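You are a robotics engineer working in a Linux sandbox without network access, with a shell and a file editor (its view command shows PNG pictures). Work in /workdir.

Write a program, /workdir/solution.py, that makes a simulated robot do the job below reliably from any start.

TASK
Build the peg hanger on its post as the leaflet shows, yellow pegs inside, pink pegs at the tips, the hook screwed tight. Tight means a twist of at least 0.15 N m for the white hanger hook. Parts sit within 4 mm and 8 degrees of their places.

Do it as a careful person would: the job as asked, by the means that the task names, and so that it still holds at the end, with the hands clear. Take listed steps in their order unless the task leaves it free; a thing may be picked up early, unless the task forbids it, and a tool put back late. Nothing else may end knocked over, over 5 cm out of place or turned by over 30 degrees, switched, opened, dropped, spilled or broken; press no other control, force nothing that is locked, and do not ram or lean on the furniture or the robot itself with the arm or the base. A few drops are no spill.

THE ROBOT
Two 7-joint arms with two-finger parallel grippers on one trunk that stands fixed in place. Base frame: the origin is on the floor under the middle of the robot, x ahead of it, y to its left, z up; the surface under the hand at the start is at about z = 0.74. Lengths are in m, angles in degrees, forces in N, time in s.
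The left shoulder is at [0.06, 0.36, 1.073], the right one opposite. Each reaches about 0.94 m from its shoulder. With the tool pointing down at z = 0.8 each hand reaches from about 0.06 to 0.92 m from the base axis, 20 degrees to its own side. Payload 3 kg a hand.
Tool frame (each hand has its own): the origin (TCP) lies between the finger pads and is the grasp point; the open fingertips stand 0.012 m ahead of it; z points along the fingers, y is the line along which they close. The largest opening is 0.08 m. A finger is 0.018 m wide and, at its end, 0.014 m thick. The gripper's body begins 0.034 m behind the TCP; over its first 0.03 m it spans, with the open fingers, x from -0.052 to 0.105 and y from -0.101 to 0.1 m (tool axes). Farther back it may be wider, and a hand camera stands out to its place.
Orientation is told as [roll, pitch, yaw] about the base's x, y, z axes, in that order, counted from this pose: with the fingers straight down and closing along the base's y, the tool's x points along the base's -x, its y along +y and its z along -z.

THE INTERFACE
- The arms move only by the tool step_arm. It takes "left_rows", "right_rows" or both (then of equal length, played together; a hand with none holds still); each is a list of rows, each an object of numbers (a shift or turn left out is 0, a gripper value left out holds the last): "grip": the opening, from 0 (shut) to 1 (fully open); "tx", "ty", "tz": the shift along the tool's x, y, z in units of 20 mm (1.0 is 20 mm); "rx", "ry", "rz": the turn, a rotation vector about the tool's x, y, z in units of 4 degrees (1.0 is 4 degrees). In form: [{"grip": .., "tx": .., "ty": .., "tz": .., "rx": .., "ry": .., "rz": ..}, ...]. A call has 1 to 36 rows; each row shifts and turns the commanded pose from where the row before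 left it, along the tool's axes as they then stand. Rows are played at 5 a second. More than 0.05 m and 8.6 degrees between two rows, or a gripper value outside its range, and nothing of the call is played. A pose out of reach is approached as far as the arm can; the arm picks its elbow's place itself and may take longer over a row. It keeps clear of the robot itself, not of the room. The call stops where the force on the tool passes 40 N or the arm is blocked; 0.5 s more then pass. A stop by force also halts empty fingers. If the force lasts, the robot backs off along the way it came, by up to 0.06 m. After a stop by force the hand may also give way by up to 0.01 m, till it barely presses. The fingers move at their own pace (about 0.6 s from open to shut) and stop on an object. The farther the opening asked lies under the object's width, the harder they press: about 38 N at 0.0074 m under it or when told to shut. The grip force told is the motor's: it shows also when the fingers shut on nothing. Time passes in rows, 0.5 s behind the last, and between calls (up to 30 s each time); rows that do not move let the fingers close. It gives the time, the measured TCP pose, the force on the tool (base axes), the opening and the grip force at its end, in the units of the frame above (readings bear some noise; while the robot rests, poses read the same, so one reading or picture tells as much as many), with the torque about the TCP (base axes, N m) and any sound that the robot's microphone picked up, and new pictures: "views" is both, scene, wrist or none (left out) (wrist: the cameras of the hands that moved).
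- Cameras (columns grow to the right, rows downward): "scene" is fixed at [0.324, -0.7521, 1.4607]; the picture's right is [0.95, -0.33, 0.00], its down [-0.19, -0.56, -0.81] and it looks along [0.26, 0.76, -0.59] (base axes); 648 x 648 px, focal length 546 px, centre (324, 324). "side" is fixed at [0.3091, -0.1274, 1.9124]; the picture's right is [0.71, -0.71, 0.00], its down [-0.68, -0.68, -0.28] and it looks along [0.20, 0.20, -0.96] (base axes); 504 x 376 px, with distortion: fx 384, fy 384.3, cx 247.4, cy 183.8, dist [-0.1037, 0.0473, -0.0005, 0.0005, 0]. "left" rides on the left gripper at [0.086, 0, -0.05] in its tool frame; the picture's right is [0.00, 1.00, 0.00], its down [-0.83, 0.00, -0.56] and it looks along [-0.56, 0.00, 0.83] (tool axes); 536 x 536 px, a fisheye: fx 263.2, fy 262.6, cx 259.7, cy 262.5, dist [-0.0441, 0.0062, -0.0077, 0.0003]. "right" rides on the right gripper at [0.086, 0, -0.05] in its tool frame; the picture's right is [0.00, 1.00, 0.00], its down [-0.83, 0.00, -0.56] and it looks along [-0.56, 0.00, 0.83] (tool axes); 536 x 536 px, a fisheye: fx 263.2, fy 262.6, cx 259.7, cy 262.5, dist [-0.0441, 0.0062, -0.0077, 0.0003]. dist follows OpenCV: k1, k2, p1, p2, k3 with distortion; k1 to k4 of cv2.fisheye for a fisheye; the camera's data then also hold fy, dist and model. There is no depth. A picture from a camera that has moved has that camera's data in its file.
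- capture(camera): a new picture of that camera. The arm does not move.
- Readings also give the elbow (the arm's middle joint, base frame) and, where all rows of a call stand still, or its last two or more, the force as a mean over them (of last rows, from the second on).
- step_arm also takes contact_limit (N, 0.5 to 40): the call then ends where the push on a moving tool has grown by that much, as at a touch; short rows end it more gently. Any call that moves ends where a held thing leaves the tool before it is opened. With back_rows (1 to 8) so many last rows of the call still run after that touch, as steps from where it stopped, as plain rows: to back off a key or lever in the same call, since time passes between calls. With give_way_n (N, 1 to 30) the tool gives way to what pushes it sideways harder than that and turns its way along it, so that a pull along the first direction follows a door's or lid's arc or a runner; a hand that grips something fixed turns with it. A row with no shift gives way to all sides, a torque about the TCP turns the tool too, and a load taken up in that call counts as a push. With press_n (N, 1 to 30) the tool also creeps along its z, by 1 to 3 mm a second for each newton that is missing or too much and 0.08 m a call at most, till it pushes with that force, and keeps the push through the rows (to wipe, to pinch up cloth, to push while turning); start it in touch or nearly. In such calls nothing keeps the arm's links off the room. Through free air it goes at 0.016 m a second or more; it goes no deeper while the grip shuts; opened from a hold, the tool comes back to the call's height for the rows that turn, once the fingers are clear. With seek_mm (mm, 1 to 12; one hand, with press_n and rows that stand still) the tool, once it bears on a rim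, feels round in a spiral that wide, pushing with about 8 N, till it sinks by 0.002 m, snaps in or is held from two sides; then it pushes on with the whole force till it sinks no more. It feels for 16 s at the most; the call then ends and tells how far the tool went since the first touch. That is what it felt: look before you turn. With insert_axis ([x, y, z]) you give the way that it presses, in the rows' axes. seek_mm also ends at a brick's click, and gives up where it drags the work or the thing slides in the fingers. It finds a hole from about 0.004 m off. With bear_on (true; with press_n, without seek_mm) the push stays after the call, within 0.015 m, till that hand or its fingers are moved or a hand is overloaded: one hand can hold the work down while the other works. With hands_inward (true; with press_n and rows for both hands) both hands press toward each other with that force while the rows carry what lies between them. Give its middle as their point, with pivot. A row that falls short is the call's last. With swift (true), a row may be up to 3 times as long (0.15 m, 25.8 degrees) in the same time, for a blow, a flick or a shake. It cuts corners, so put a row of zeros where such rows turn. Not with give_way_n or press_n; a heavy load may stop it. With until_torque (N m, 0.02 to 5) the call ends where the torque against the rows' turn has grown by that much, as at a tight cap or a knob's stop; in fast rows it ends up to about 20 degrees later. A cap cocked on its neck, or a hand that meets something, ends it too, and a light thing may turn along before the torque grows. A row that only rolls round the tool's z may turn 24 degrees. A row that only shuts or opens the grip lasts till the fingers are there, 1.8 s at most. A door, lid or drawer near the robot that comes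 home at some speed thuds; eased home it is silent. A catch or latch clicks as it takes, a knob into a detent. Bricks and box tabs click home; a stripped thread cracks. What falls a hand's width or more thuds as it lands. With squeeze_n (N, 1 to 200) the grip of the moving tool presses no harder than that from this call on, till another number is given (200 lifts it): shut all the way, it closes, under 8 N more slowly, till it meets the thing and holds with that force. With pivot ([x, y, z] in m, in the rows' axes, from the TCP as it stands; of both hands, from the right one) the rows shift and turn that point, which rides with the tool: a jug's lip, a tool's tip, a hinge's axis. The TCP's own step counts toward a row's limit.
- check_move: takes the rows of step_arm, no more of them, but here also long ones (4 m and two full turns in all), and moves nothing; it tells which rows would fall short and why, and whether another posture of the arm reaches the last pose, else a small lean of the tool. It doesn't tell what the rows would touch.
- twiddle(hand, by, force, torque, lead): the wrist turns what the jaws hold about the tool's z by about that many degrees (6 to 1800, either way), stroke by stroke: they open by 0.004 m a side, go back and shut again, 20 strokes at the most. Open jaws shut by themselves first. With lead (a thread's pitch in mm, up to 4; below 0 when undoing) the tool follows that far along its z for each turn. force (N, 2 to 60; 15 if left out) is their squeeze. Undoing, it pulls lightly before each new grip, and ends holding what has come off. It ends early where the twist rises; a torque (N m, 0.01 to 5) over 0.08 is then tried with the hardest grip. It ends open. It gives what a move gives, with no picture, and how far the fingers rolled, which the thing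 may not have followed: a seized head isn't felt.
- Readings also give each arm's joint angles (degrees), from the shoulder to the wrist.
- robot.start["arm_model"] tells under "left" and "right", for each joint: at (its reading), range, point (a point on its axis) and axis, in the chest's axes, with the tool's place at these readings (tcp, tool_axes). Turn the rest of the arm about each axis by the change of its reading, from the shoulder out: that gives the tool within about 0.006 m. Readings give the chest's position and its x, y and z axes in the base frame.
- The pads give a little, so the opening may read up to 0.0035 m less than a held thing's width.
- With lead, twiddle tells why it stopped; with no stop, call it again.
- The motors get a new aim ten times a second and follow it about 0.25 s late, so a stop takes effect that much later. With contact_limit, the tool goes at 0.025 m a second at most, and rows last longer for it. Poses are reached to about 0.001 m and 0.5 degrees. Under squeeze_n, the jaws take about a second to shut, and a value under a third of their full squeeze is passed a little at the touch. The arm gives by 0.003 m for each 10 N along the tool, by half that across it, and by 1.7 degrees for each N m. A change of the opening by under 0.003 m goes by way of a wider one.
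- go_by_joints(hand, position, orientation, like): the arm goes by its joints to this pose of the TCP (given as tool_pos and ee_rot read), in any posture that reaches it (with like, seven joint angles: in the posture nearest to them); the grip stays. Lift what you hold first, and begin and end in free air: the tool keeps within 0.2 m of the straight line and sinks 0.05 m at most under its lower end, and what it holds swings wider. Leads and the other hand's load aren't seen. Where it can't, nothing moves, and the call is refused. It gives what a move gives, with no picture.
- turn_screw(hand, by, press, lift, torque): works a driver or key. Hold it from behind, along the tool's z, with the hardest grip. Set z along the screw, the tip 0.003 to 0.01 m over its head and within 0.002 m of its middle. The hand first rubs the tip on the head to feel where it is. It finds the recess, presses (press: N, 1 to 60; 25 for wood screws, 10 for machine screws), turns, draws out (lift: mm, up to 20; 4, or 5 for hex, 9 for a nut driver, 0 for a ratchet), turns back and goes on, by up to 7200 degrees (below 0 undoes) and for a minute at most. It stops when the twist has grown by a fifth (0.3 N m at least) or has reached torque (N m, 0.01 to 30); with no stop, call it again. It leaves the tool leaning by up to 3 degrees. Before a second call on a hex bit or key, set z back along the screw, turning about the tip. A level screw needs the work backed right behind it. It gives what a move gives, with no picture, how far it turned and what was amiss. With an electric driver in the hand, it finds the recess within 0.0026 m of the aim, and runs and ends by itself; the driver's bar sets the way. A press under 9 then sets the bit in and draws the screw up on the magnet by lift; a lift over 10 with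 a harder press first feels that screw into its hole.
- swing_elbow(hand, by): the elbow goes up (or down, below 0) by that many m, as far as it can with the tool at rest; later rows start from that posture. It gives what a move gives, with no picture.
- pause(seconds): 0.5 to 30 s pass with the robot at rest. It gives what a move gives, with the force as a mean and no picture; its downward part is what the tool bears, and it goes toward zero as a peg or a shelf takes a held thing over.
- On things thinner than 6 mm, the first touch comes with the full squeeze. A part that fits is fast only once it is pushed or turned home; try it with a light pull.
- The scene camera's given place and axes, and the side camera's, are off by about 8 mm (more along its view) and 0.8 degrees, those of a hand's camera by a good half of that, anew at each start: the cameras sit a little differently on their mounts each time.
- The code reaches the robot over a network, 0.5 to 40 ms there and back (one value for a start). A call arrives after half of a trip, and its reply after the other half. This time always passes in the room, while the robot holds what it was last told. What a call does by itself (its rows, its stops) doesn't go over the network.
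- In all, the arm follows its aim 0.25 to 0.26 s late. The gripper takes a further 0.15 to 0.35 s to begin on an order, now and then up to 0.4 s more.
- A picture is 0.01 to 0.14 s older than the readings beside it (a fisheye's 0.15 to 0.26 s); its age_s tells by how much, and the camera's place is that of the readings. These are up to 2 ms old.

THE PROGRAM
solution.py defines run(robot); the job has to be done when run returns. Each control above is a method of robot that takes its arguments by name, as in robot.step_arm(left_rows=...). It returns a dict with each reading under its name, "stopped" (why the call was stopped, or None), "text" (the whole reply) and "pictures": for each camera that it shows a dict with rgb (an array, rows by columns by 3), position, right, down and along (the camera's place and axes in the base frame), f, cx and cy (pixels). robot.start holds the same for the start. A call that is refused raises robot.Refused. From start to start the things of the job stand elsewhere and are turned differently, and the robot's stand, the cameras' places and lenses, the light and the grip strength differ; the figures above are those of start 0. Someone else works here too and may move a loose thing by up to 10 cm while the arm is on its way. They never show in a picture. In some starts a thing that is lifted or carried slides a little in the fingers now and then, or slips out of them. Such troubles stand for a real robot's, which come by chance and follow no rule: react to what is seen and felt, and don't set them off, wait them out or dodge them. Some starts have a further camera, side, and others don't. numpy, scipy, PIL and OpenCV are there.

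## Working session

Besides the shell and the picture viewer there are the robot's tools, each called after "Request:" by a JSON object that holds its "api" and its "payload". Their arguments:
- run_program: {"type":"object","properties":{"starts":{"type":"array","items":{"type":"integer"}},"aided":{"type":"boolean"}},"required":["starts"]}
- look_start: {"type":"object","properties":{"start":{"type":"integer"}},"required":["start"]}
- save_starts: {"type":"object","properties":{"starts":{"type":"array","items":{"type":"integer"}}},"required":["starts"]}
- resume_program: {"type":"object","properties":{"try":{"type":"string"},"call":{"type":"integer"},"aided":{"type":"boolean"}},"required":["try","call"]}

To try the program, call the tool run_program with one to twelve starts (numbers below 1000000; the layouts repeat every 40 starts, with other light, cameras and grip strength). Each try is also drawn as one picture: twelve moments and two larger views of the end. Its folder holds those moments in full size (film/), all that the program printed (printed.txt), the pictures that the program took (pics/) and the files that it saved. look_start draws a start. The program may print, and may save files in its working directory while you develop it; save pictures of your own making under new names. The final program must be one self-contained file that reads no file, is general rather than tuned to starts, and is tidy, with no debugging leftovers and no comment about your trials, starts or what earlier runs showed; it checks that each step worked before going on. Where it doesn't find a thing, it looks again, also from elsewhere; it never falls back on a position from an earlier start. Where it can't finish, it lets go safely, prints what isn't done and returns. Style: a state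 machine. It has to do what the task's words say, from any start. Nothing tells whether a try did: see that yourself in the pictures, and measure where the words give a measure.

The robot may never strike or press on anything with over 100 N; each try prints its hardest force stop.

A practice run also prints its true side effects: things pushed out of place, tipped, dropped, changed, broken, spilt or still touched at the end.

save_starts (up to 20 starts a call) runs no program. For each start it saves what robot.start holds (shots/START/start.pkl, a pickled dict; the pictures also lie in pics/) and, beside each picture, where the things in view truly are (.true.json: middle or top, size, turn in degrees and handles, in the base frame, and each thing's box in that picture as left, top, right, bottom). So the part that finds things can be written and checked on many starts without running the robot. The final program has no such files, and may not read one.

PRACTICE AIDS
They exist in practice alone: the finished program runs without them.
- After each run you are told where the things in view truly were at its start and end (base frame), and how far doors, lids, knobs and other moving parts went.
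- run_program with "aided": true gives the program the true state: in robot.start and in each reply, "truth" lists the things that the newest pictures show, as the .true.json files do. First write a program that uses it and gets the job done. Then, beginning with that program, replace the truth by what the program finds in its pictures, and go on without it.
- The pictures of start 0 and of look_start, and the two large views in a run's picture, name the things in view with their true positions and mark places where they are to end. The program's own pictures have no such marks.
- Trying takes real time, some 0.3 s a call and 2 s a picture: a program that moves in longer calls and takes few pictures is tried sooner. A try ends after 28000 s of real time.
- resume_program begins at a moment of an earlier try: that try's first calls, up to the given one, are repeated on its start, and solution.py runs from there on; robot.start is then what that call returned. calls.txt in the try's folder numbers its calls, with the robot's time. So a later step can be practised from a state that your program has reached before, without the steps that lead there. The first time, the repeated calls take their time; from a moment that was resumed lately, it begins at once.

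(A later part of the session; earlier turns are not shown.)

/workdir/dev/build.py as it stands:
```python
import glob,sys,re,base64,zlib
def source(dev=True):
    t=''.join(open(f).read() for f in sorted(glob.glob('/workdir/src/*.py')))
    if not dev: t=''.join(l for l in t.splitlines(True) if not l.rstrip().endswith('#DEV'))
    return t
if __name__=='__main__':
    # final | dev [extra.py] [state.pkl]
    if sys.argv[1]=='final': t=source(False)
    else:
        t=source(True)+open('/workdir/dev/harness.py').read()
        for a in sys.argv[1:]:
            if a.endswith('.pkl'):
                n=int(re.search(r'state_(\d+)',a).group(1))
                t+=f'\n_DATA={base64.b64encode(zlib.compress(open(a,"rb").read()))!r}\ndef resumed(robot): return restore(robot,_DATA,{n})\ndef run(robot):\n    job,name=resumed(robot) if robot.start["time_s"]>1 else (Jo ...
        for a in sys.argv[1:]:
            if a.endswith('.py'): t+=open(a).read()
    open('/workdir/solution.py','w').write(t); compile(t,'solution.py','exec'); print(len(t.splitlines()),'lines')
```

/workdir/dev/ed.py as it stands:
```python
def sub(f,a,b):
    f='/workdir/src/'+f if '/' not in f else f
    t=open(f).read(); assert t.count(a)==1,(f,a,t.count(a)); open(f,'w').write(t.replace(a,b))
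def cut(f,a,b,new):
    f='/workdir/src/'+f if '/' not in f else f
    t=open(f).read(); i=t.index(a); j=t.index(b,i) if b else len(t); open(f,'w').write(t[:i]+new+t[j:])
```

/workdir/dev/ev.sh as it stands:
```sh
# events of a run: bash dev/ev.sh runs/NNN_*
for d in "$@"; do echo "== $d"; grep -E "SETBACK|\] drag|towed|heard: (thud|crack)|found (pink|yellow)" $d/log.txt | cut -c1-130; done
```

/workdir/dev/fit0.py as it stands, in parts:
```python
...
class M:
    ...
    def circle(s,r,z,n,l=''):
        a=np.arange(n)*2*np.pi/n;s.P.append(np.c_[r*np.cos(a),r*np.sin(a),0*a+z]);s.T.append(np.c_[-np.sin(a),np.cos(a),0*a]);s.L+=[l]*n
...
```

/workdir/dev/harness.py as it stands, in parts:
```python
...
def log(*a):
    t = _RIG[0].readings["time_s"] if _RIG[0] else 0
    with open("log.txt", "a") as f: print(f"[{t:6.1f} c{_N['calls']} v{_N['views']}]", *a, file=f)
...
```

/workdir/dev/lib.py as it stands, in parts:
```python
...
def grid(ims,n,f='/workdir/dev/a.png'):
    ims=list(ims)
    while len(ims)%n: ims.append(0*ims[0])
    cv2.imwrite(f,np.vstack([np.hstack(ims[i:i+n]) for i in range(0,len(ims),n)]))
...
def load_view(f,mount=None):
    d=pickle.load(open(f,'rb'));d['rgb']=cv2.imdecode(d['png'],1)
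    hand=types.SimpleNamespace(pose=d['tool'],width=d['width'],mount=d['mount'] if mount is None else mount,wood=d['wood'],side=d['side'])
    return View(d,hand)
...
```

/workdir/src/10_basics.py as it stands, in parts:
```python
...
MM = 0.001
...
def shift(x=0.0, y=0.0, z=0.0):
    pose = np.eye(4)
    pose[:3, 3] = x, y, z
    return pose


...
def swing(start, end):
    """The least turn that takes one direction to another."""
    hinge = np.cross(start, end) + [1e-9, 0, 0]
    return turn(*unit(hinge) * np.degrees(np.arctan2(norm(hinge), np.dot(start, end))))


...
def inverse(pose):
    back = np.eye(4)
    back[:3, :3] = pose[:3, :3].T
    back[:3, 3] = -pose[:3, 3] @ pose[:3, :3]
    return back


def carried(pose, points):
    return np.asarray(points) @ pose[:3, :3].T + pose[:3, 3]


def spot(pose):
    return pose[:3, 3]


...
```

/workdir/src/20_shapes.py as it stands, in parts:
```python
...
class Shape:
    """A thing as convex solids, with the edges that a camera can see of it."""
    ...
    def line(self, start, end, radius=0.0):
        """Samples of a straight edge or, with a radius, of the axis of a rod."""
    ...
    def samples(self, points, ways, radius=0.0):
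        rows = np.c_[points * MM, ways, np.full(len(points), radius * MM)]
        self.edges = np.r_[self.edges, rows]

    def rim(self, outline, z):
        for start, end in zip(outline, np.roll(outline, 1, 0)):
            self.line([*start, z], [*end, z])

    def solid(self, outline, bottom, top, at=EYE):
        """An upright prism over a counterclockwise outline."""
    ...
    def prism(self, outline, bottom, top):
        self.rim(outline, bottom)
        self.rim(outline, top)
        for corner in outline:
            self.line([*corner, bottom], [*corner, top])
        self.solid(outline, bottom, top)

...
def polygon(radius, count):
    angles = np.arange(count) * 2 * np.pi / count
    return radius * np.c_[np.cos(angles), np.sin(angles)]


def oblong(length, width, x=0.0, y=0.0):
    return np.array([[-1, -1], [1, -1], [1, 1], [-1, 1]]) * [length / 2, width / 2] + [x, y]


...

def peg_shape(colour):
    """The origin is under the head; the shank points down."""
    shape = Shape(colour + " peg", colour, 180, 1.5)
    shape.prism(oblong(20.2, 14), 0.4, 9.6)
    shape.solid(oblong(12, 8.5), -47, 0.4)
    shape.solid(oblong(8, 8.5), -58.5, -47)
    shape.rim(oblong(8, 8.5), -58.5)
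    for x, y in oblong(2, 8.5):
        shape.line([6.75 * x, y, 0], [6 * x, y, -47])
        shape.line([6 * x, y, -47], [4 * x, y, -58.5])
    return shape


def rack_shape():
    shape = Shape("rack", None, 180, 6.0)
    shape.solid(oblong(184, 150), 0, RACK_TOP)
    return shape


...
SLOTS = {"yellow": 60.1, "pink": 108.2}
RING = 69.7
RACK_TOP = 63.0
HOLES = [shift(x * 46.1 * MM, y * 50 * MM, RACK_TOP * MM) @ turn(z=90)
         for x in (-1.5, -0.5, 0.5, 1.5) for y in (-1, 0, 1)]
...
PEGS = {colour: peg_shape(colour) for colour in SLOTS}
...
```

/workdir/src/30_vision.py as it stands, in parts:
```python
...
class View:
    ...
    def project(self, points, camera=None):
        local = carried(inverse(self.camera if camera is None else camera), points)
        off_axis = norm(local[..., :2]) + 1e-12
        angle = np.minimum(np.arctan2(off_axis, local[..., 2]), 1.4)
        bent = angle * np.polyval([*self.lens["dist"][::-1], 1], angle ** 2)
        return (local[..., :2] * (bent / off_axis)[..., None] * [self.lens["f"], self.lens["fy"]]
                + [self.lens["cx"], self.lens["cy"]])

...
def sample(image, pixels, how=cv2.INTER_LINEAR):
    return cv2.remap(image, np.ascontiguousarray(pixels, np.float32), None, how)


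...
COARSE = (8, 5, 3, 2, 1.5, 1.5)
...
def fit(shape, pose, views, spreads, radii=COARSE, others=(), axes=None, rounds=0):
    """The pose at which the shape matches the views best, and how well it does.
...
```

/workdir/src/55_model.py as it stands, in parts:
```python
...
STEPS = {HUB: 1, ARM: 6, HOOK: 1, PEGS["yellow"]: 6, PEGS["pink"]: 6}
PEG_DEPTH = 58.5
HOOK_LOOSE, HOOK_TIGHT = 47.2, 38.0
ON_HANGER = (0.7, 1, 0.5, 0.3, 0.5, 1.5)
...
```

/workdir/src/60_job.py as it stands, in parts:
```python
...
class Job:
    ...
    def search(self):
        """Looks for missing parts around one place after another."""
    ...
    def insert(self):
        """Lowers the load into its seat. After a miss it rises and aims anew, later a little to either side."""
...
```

View /workdir/dev/a.png

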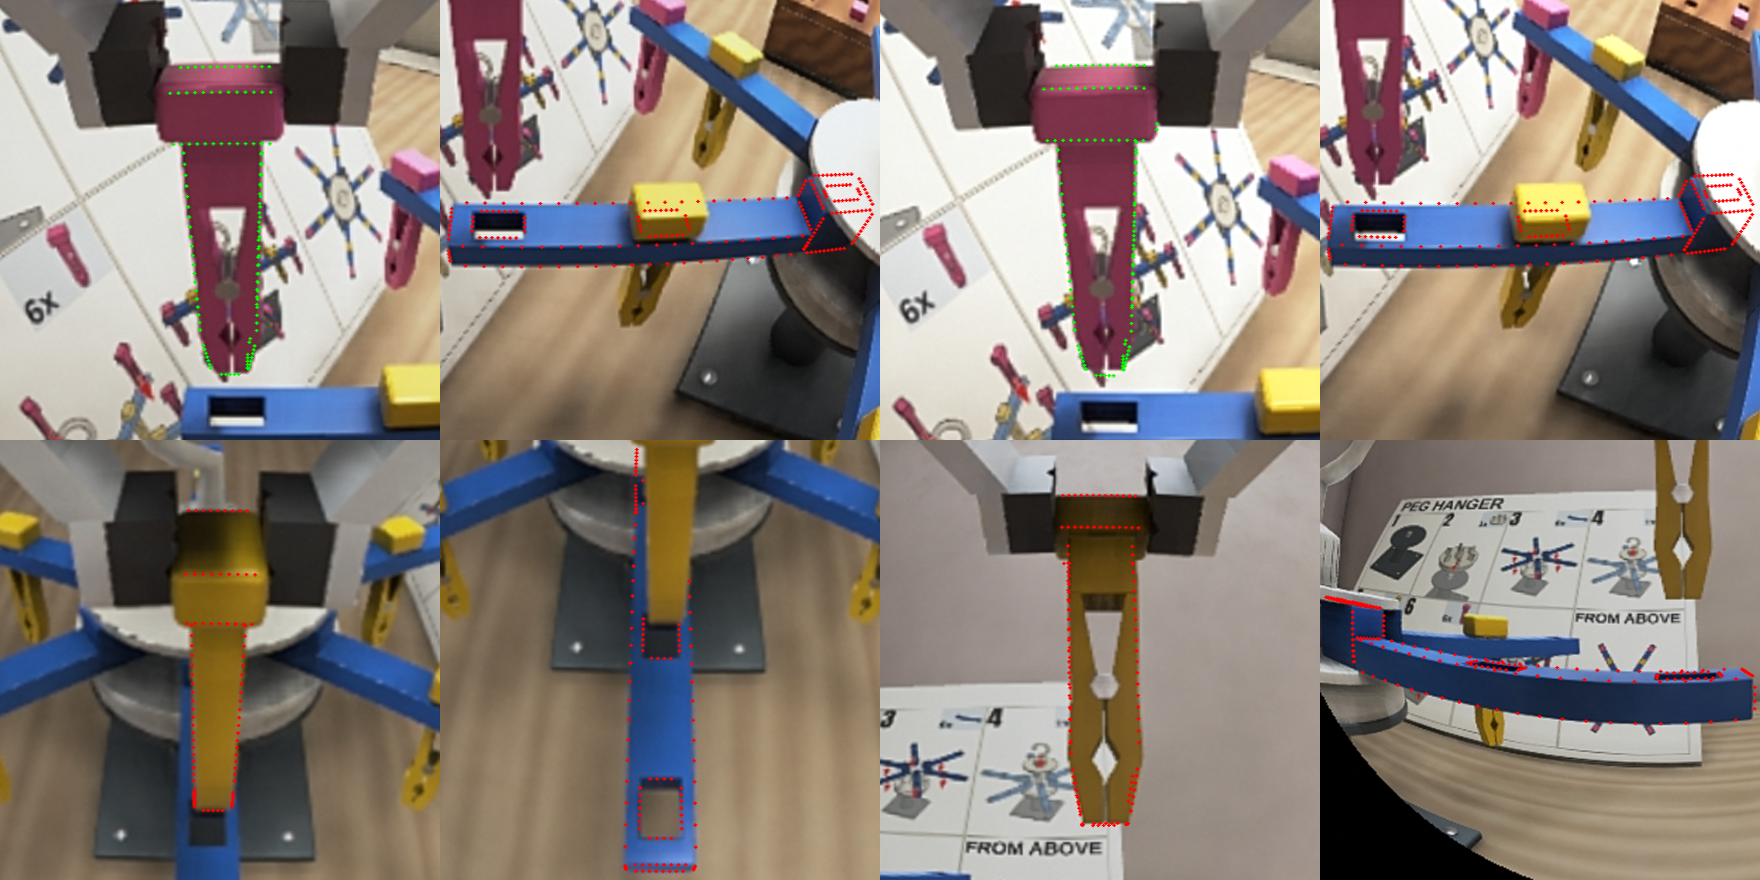

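```bash
cd /workdir; cat > dev/holds.py <<'EOF'
import sys,re,glob,collections,numpy as np
st=collections.defaultdict(list)
for d in sys.argv[1:]:
    cur=None
    for l in open(d+'/log.txt'):
        m=re.search(r'move (\w+) (\w+).*-> \[(.*?)\].*grasp \[(.*?)\] \[(.*?)\]',l)
        if m:
            e=[float(x) for x in m.group(5).split()];wide=abs(abs(e[0])-90)<5
            cur=(m.group(2) if m.group(2) not in('pink','yellow') else 'peg','w' if wide else 'n'),round(e[1]),d[5:]
        elif cur and '  hold ' in l:
            v=[float(x) for x in re.search(r'hold \[(.*?)\] (.*)',l).group(1).split()]+[float(l.split()[-1])]
            st[cur[0]].append((v,cur[1],cur[2]));cur=None
for k in sorted(st):
    V=np.array([v for v,_,_ in st[k]]);med=np.median(V,0);print(k,len(V),'med',med.round(1),'mad',(1.48*np.median(abs(V-med),0)).round(1))
    for v,t,d in st[k]:
        if abs(v[0]-med[0])>1.6 or abs(v[2]-med[2])>2 or abs(v[4]-med[4])>3 or k==('peg','w'): print('    ',v,t,d)
EOF
python dev/holds.py runs/021_* runs/022_*
```

```text
('arm', 'n') 89 med [ 0.   0.1 -0.4  0.  -0.2  0.   0.8] mad [0.6 0.3 0.6 0.1 0.4 0.3 0.1]
     [-0.2, 0.6, -0.7, 0.2, 3.0, 0.1, 0.88] 0 021_start12
     [-2.6, 0.3, 1.3, -0.1, 0.3, 0.4, 0.51] 0 022_start10
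     [1.1, 0.2, 1.4, 0.1, -9.2, 0.3, 0.69] 0 022_start3
     [0.1, 0.1, 1.1, -0.0, -4.4, -0.0, 0.73] 0 022_start5
('arm', 'w') 8 med [-0.3  0.   0.1 -0.  -0.3 -0.1  0.9] mad [0.1 0.2 0.5 0.3 0.7 0.3 0. ]
('hook', 'n') 14 med [ 0.   0.1  0.5 -0.2  0.   0.2  0.7] mad [0.1 0.  0.7 0.4 0.2 0.4 0. ]
     [0.2, 0.2, 12.0, 0.5, 0.0, 0.8, 0.73] 0 022_start5
('hub', 'n') 14 med [ 0.1  0.1 -0.4 -0.  -0.1  0.   0.7] mad [0.6 0.2 0.4 0.2 0.2 0.2 0. ]
('peg', 'n') 151 med [ 0.2  0.  -0.4  0.   0.   0.1  0.8] mad [0.1 0.1 0.6 0.3 0.6 0.4 0.1]
     [-1.6, 0.2, 0.7, -0.4, -3.6, 0.2, 0.65] 0 021_start12
     [0.0, -0.3, 3.1, -0.0, 0.1, -0.5, 0.83] 10 021_start2
     [-0.1, 0.1, 3.8, -0.1, -0.4, 0.1, 0.64] 0 021_start2
     [-2.3, -0.2, 1.3, 0.3, 1.3, -0.4, 0.62] 0 022_start14
     [-2.7, 0.1, 0.2, -0.4, 2.2, 0.3, 0.52] 0 022_start16
     [0.2, 0.1, 2.3, -0.1, 2.0, 0.1, 0.68] 0 022_start16
     [2.2, 0.1, -0.4, -0.1, -1.7, -0.3, 0.6] -30 022_start3
     [0.2, 0.2, 2.0, 0.0, 0.0, 0.0, 0.83] 0 022_start6
('peg', 'w') 10 med [ 2.9 -0.  -2.   0.3 -1.6  1.1  0.7] mad [0.7 0.2 0.8 0.3 0.4 1.  0. ]
     [2.9, -0.3, -1.6, 0.4, -1.9, 1.3, 0.68] 30 021_start7
     [3.3, 0.4, -3.0, -0.8, -2.4, -0.9, 0.7] 30 022_start13
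     [0.5, -0.1, -1.5, 0.3, 2.1, 0.5, 0.66] 15 022_start13
     [3.3, -0.1, -2.1, -0.0, -1.6, 0.9, 0.68] 0 022_start14
     [1.7, 0.0, -1.1, 0.2, -0.1, 0.0, 0.56] 0 022_start14
     [3.4, -0.2, -2.6, 0.6, -1.7, 1.8, 0.71] 20 022_start16
     [2.3, 0.1, -2.8, 0.3, -1.6, 1.4, 0.67] 0 022_start3
     [3.2, 0.1, 0.6, 0.1, -1.8, 2.0, 0.63] 0 022_start3
     [0.7, 0.0, -1.8, 0.8, 1.5, 0.2, 0.6] 30 022_start4
     [2.9, -0.3, -2.4, 0.5, -2.0, 1.7, 0.72] 15 022_start4
```

```bash
cd /workdir/dev; cat > holdviews.py <<'EOF'
from lib import *
import re
def hold_views(runs,kind):
    out=[]
    for d in runs:
        cur=None
        for l in open(d+'/log.txt'):
            m=re.search(r'move (\w+) (\w+).*-> \[(.*?)\].*grasp \[(.*?)\] \[(.*?)\]',l)
            if m:
                e=[float(x) for x in m.group(5).split()];wide=abs(abs(e[0])-90)<5
                T=shift(*np.array([float(x) for x in m.group(4).split()])*MM);T[:3,:3]=Rotation.from_euler('ZYX',e,degrees=True).as_matrix()
                cur=(m.group(2),'w' if wide else 'n',T)
            elif cur and '  hold ' in l:
                if cur[0] in PEGS and cur[1]==kind: out.append((d,int(re.search(r' v(\d+)\]',l).group(1)),cur[0],cur[2]))
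                cur=None
    return out
RUNS=sorted(glob.glob('/workdir/runs/02[12]_*'))
if __name__=='__main__':
    ims=[];K=9
    for d,n,c,G in hold_views(RUNS,'w'):
        v=load_view(f'{d}/view_{n:03d}.pkl');P=v.tool@inverse(G);eye=carried(inverse(P),spot(v.camera));s=np.sign(eye[1])
        z,x=np.mgrid[12:-64:-1/K,-12:12:1/K]
        pts=np.dstack([x,np.where(z>0,7*s,4.25*s),z])*MM
        im=sample(v.image,v.project(carried(P,pts)),cv2.INTER_CUBIC).clip(0,255).astype(np.uint8)[:,:,::-1].copy()
        for xx,zz in [(10.1,.4),(10.1,9.6),(6.75,0),(6.5,-15),(6.25,-30),(6,-47),(4,-58.5)]:
            for k in(-1,1): cv2.circle(im,(int((12+k*xx)*K),int((12-zz)*K)),2,(0,255,0),-1)
        ims.append(im)
    grid(ims[:8],8)
EOF
python holdviews.py
```

```text
(no output)
```

View /workdir/dev/a.png

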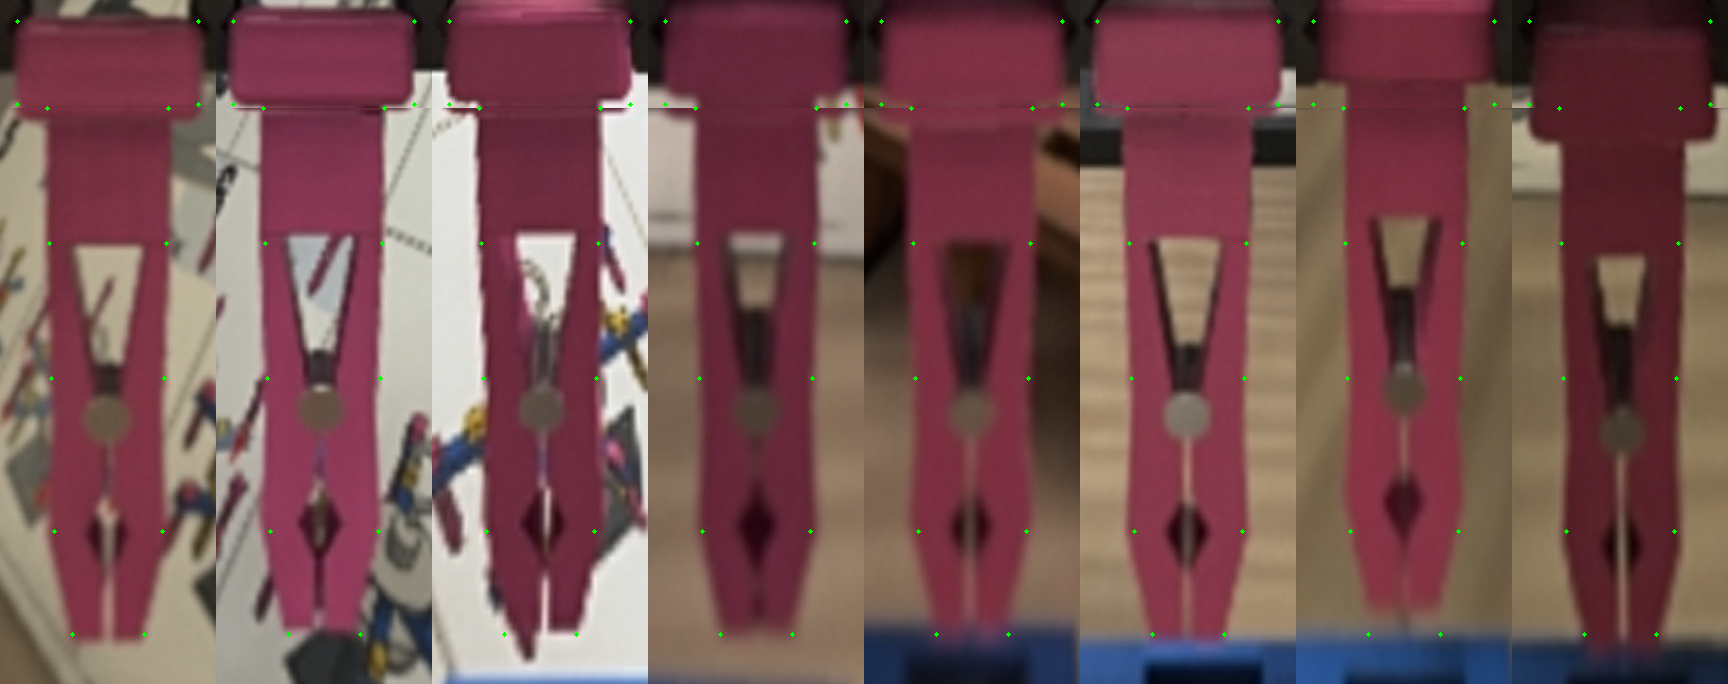

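```bash
cd /workdir; cat > /tmp/e3.py <<'EOF'
import sys; sys.path.insert(0,'/workdir/dev')
from ed import *
cut('20_shapes.py','def peg_shape(colour):','def rack_shape','''def peg_shape(colour):
    """The origin is under the head; the shank, with its window and its pivot, points down."""
    shape = Shape(colour + " peg", colour, 180, 1.5)
    shape.prism(oblong(20.2, 14), 0.4, 9.6)
    shape.solid(oblong(12.6, 8.5), -47, 0.4)
    shape.solid(oblong(8.4, 8.5), -PEG_DEPTH, -47)
    shape.rim(oblong(8.4, 8.5), -PEG_DEPTH)
    flank = (6.9, 0), (6.9, -14.3), (6.33, -33.6), (6.55, -46.8), (4.2, -PEG_DEPTH)
    for (side, y), ((x0, z0), (x1, z1)) in itertools.product(oblong(2, 8.5), zip(flank, flank[1:])):
        shape.line([side * x0, y, z0], [side * x1, y, z1])
    for y in (-4.25, 4.25):
        shape.line([-3.8, y, -14.3], [3.8, y, -14.3])
        for x, z in polygon(1, 8):
            shape.samples(np.array([[2.55 * x, y, 2.55 * z - 33.6]]), np.array([[-z, 0, x]]))
    return shape


''')
sub('20_shapes.py','RING = 69.7\n','RING = 69.7\nPEG_DEPTH = 58.0\n')
sub('55_model.py','PEG_DEPTH = 58.5\n','')
EOF
python /tmp/e3.py; cd dev; cat > t19.py <<'EOF'
from holdviews import *
def upright(tool):
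    return shift(*spot(tool))@swing(tool[:3,2],[0,0,-1])@shift(*-spot(tool))@tool
data={k:[(load_view(f'{d}/view_{n:03d}.pkl'),c,G,d[-11:]) for d,n,c,G in hold_views(RUNS,k)[::(1 if k=='w' else 2)]] for k in 'wn'}
for sp in ((0.7,0.4,2.5,0.7,2,1.5),(0.4,0.4,2.5,0.7,1.2,1.5),(1.5,.4,6,.7,8,2)):
  print(sp)
  for k in 'wn':
    R=[]
    for v,c,G,d in data[k]:
        P0=v.tool@inverse(G);A=upright(v.tool);P,m=fit(PEGS[c],P0,[v],sp,COARSE,(),A,4)
        f=lambda p:(A[:3,:3].T@(carried(P,p)-carried(P0,p)))/MM
        R.append([*f([0,0,.005]),*f(PEGS[c].foot),m])
    R=np.array(R);med=np.median(R,0);print(' ',k,len(R),'head,foot,match med',med.round(2),'mad',(1.48*np.median(abs(R-med),0)).round(2),'max foot x',abs(R[:,3]).max().round(1),'min match',R[:,6].min().round(2))
    if k=='w' and sp[0]<1: print(R.round(1)[:,[0,2,3,5,6]].T)
EOF
OMP_NUM_THREADS=1 python t19.py
```

```text
(0.7, 0.4, 2.5, 0.7, 2, 1.5)
  w 10 head,foot,match med [ 0.3  -0.06 -0.29  0.35 -0.05 -0.29  0.72] mad [0.43 0.21 0.7  0.67 0.2  0.7  0.03] max foot x 1.4 min match 0.64
[[ 0.5  0.6  0.4 -0.1  0.5  0.6 -0.3 -0.2  0.2 -0.1]
 [ 0.5 -0.9 -0.6 -0.4 -0.4 -0.2 -1.5  2.4  0.5 -0.2]
 [ 0.8  0.6  0.4  0.3  1.4  1.3 -1.3 -0.2  0.1 -0.1]
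 [ 0.5 -0.9 -0.6 -0.4 -0.4 -0.2 -1.5  2.4  0.5 -0.2]
 [ 0.7  0.8  0.7  0.7  0.7  0.7  0.6  0.7  0.8  0.8]]
  n 76 head,foot,match med [ 0.22  0.02 -0.39  0.36  0.04 -0.39  0.82] mad [0.23 0.25 0.58 0.65 0.42 0.58 0.08] max foot x 2.3 min match 0.5
(0.4, 0.4, 2.5, 0.7, 1.2, 1.5)
  w 10 head,foot,match med [ 0.02 -0.06 -0.14  0.18 -0.04 -0.14  0.71] mad [0.21 0.23 0.67 0.77 0.19 0.67 0.04] max foot x 1.3 min match 0.64
[[ 0.3 -0.1  0.2 -0.   0.3  0.3 -0.2 -0.1  0.1 -0. ]
 [ 0.5  0.2 -0.8 -0.4 -0.3 -0.1 -1.6  2.3  0.5 -0.2]
 [ 0.8 -0.3  0.8  0.3  1.3  1.2 -1.2 -0.2  0.1 -0. ]
 [ 0.5  0.2 -0.8 -0.4 -0.3 -0.1 -1.6  2.3  0.5 -0.2]
 [ 0.7  0.8  0.7  0.7  0.7  0.7  0.6  0.7  0.8  0.8]]
  n 76 head,foot,match med [ 0.11  0.02 -0.41  0.32  0.01 -0.41  0.82] mad [0.12 0.23 0.6  0.71 0.42 0.6  0.08] max foot x 2.3 min match 0.47
(1.5, 0.4, 6, 0.7, 8, 2)
  w 10 head,foot,match med [ 1.09 -0.07 -0.93  0.68 -0.1  -0.93  0.75] mad [0.69 0.23 0.23 1.22 0.24 0.25 0.04] max foot x 2.1 min match 0.71
  n 76 head,foot,match med [ 0.41  0.   -0.57  0.27 -0.04 -0.59  0.82] mad [0.61 0.26 0.72 0.87 0.42 0.71 0.08] max foot x 5.2 min match 0.54
```

```bash
cd /workdir; bash dev/ev.sh runs/022_*; awk '/c205 /{f=1} /c330 /{f=0} f' runs/022_start10/log.txt | grep -vE "STATE|slide|STOPPED|swing|read seat" | cut -c1-260 | head -50
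```

```text
== runs/022_start10
[ 104.0 c65 v15] SETBACK carry the hub slipped out
[ 313.8 c205 v34]   SOUND heard: thud
[ 313.8 c205 v34] SETBACK carry the arm slipped out
[ 363.2 c236 v40] SETBACK release the arm is not in its seat
[ 450.8 c289 v49] drag left [971.4 375.1 740. ] [-167.    0.    0.] tool [868.3 345.7 766.9] [120.  15. 180.] [-0.037 -0.015]
== runs/022_start13
[  72.0 c51 v14] drag left [817.6 142.4 740. ] [-104.9    0.     0. ] tool [822.1 137.7 776.9] [160.  15. 180.] [0.015 0.037]
[ 170.3 c103 v22]   SOUND heard: thud
[ 170.3 c103 v22] SETBACK carry the hub slipped out
[1032.5 c720 v93] SETBACK insert the pink peg does not go in
== runs/022_start14
[  72.9 c51 v14] drag right [651.6 -56.1 740. ] [-83.7   0.    0. ] tool [ 663.6 -164.2  765. ] [-60.   0. 180.] [-0.027 -0.065]
[ 565.1 c374 v53]   towed [ 408.3 -199.3  815.5] [ 121.2    0.3 -179.9] [2.64 1.42 1.02]
== runs/022_start16
== runs/022_start3
[ 160.0 c107 v21] SETBACK approach the arm is not where it was
[ 392.9 c274 v43] SETBACK carry the hook slipped out
[ 569.3 c402 v59]   towed [ 407.5 -191.   816.3] [122.7   0.2 179.6] [2.61 2.51 1.82]
== runs/022_start4
== runs/022_start5
[ 146.2 c95 v18]   SOUND heard: thud
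[ 146.2 c95 v18] SETBACK carry the arm slipped out
[ 377.7 c270 v40] SETBACK carry the arm slipped out
[ 592.5 c420 v59]   towed [ 600.1 -236.6  816.7] [ -89.1    0.  -179.7] [-0.58  1.64  0.28]
== runs/022_start6
[ 390.2 c256 v36]   SOUND heard: thud
[ 390.2 c256 v36] SETBACK carry the arm slipped out
[ 313.8 c205 v34]   SOUND heard: thud
[ 313.8 c205 v34] SETBACK carry the arm slipped out
[ 330.4 c215 v37]   around arm 1 [(0.6, '[649.4 278.1 748.3] [ 69.8   0.1 -88.8]'), (0.7, '[649.6 278.2 748. ] [ 69.8   0.  -90. ]'), (0.7, '[649.6 278.2 748. ] [ 69.8   0.  -90. ]'), (0.7, '[649.6 278.2 748. ] [ 69.8   0.  -90. ]'), (0.48, '[678.9 386.3 748. 
[ 330.4 c215 v37]   found arm [649.6 278.2 748. ] [ 69.8   0.  -90. ] 0.7
[ 330.4 c215 v37] move left arm [649.6 278.2 748. ] [ 69.8   0.  -90. ] -> [430.   50.  750.4] [-60. -90.   0.] cost 6.5 grasp [88.  -7.5  4.9] [ 15.   0. -90.]
[ 341.9 c218 v38]   refit arm [649.7 277.9 747.8] [ 69.9   0.  -90. ] moved [0.3 0. ] match 0.88
[ 346.6 c222 v38]   grip 0.0092 [-0.3  0.1  0.5]
[ 353.2 c226 v39]   hold [-2.6  0.3  1.3 -0.1  0.3  0.4] 0.51
[ 359.9 c232 v39]   lowered to -0.7
[ 359.9 c232 v39]   inserted to -0.7
[ 363.2 c236 v40]   refit arm [430.2  49.8 749.3] [  62.6  -89.6 -122.4] moved [1.3 0.8] match 0.34
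[ 363.2 c236 v40]   seated [0.  0.3 0.4] [-0.3  0.2 -0.1]
[ 363.2 c236 v40] SETBACK release the arm is not in its seat
[ 379.0 c245 v43]   around arm 1 [(0.23, '[421.5  54.2 747.2] [ 26.2 -89.9 164.6]'), (0.09, '[490.9   5.4 760.9] [141.4   5.2 180. ]'), (0.07, '[495.9  60.6 748. ] [-168.8    0.    90. ]')]
[ 399.1 c254 v46]   around arm 1 [(0.41, '[430.1  50.4 750.4] [ -0.9 -89.9 -58.4]'), (0.13, '[425.9  57.5 760.9] [-61.2   5.2 180. ]'), (0.05, '[383.7 -14.5 748. ] [ 51.7   0.  -90. ]')]
[ 399.1 c254 v46]   found arm [430.1  50.4 750.4] [ -0.9 -89.9 -58.4] 0.41
[ 399.1 c254 v46] move right arm [430.1  50.4 750.4] [ -0.9 -89.9 -58.4] -> [660.8  14.1 835.9] [-89.3   0.    0. ] cost 2.3 grasp [70.   0.  13.5] [ -0.   0. 180.]
[ 421.4 c263 v47]   refit arm [430.2  50.2 750.2] [ -2.  -89.9 -58.4] moved [0.3 1.2] match 0.62
[ 428.4 c270 v47]   grip 0.0155 [-0.4 -0.1  0.5]
[ 438.5 c278 v48]   hold [-0.5 -0.  -0.6 -0.  -0.2  0.7] 0.79
[ 447.5 c285 v48]   lowered to 0.3
[ 447.5 c285 v48]   inserted to 0.3
[ 450.8 c289 v49]   refit hub [660.3  50.  817.8] [30.7  0.1 -0.2] moved [0.1 0. ] match 0.75
[ 450.8 c289 v49]   refit arm [660.8  14.7 836.5] [-89.4   2.6   0. ] moved [0.9 2.4] match 0.87
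[ 450.8 c289 v49]   seated [-0.5 -0.   0.6] [-0.1  2.8 -0. ]
[ 450.8 c289 v49] drag left [971.4 375.1 740. ] [-167.    0.    0.] tool [868.3 345.7 766.9] [120.  15. 180.] [-0.037 -0.015]
[ 463.0 c293 v50]   refit arm [971.5 375.9 739.8] [-166.9    0.     0. ] moved [0.8 0.1] match 0.92
[ 474.3 c299 v50]   dragged [833.3 331.9 764.1] [120.   15.1 179.8] [1.12 1.38 5.06]
[ 489.2 c309 v53]   around arm 1 [(0.65, '[935.  359.5 739.9] [-167.1   -0.6    0.2]'), (0.76, '[935.2 359.6 740. ] [-167.    0.    0.]'), (0.76, '[935.2 359.6 740. ] [-167.    0.    0.]'), (0.76, '[935.2 359.6 740. ] [-167.    0.    0.]'), (0.39, '[832.9 336.
[ 489.2 c309 v53]   found arm [935.2 359.6 740. ] [-167.    0.    0.] 0.76
[ 489.2 c309 v53] move left arm [935.2 359.6 740. ] [-167.    0.    0.] -> [457.9   1.7 740. ] [120.   0.   0.] cost 7.7 grasp [112.   0.  16.] [ -0.  20. 180.]
[ 498.7 c312 v54]   refit arm [935.2 359.7 739.8] [-167.1    0.     0. ] moved [0.2 0.1] match 0.88
[ 504.3 c317 v54]   grip 0.0152 [ 0.1 -0.3 -0.5]
[ 511.3 c321 v55]   hold [-0.5  0.2 -0.9 -0.1 -0.2  0.4] 0.82
[ 520.5 c329 v55]   lowered to 0.6
[ 520.5 c329 v55]   inserted to 0.6
[ 524.3 c333 v56]   refit arm [458.7   2.2 739.7] [119.8   0.2  -0. ] moved [0.6 0.4] match 0.91
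[ 524.3 c333 v56]   seated [ 0.  -0.9 -0.3] [-0.2  0.2 -0. ]
[ 524.3 c333 v56] move left arm [458.7   2.2 739.7] [119.8   0.2  -0. ] -> [691.7  32.5 835.9] [-29.3   0.    0. ] cost 1.2 grasp [25.   0.  13.5] [ -0.   0. 180.]
[ 527.8 c336 v57]   refit arm [458.4   2.9 739.5] [119.8   0.2  -0. ] moved [0.8 0. ] match 0.89
[ 532.7 c340 v57]   grip 0.0151 [-0.2  0.3  0.1]
[ 540.5 c344 v58]   hold [ 0.6  0.3 -0.4 -0.4  0.1  0. ] 0.75
[ 552.7 c354 v58]   lowered to 13.8
[ 561.9 c355 v58]   inserted to -0.1
[ 565.5 c359 v59]   refit hub [659.9  49.9 818. ] [30.8 -0.1 -0.3] moved [0.5 0.1] match 0.6
[ 565.5 c359 v59]   refit arm [690.6  32.3 836.1] [-29.6   1.9   0.1] moved [0.3 2.2] match 0.79
[ 565.5 c359 v59]   seated [-0.5 -0.4 -0. ] [-0.4  2.2  0.2]
[ 565.5 c359 v59] move right hook [ 789.6 -340.3  740. ] [100.9   0.    0. ] -> [659.8  50.1 865.2] [30.8  0.   0. ] cost 1.5 grasp [ 0.   0.  91.2] [180.   0. 180.]
[ 577.4 c363 v60]   refit hook [ 789.3 -340.   739.5] [99.6  0.   0. ] moved [0.7 1.3] match 0.7
[ 584.5 c370 v60]   grip 0.0084 [0.5 0.1 0.1]
```

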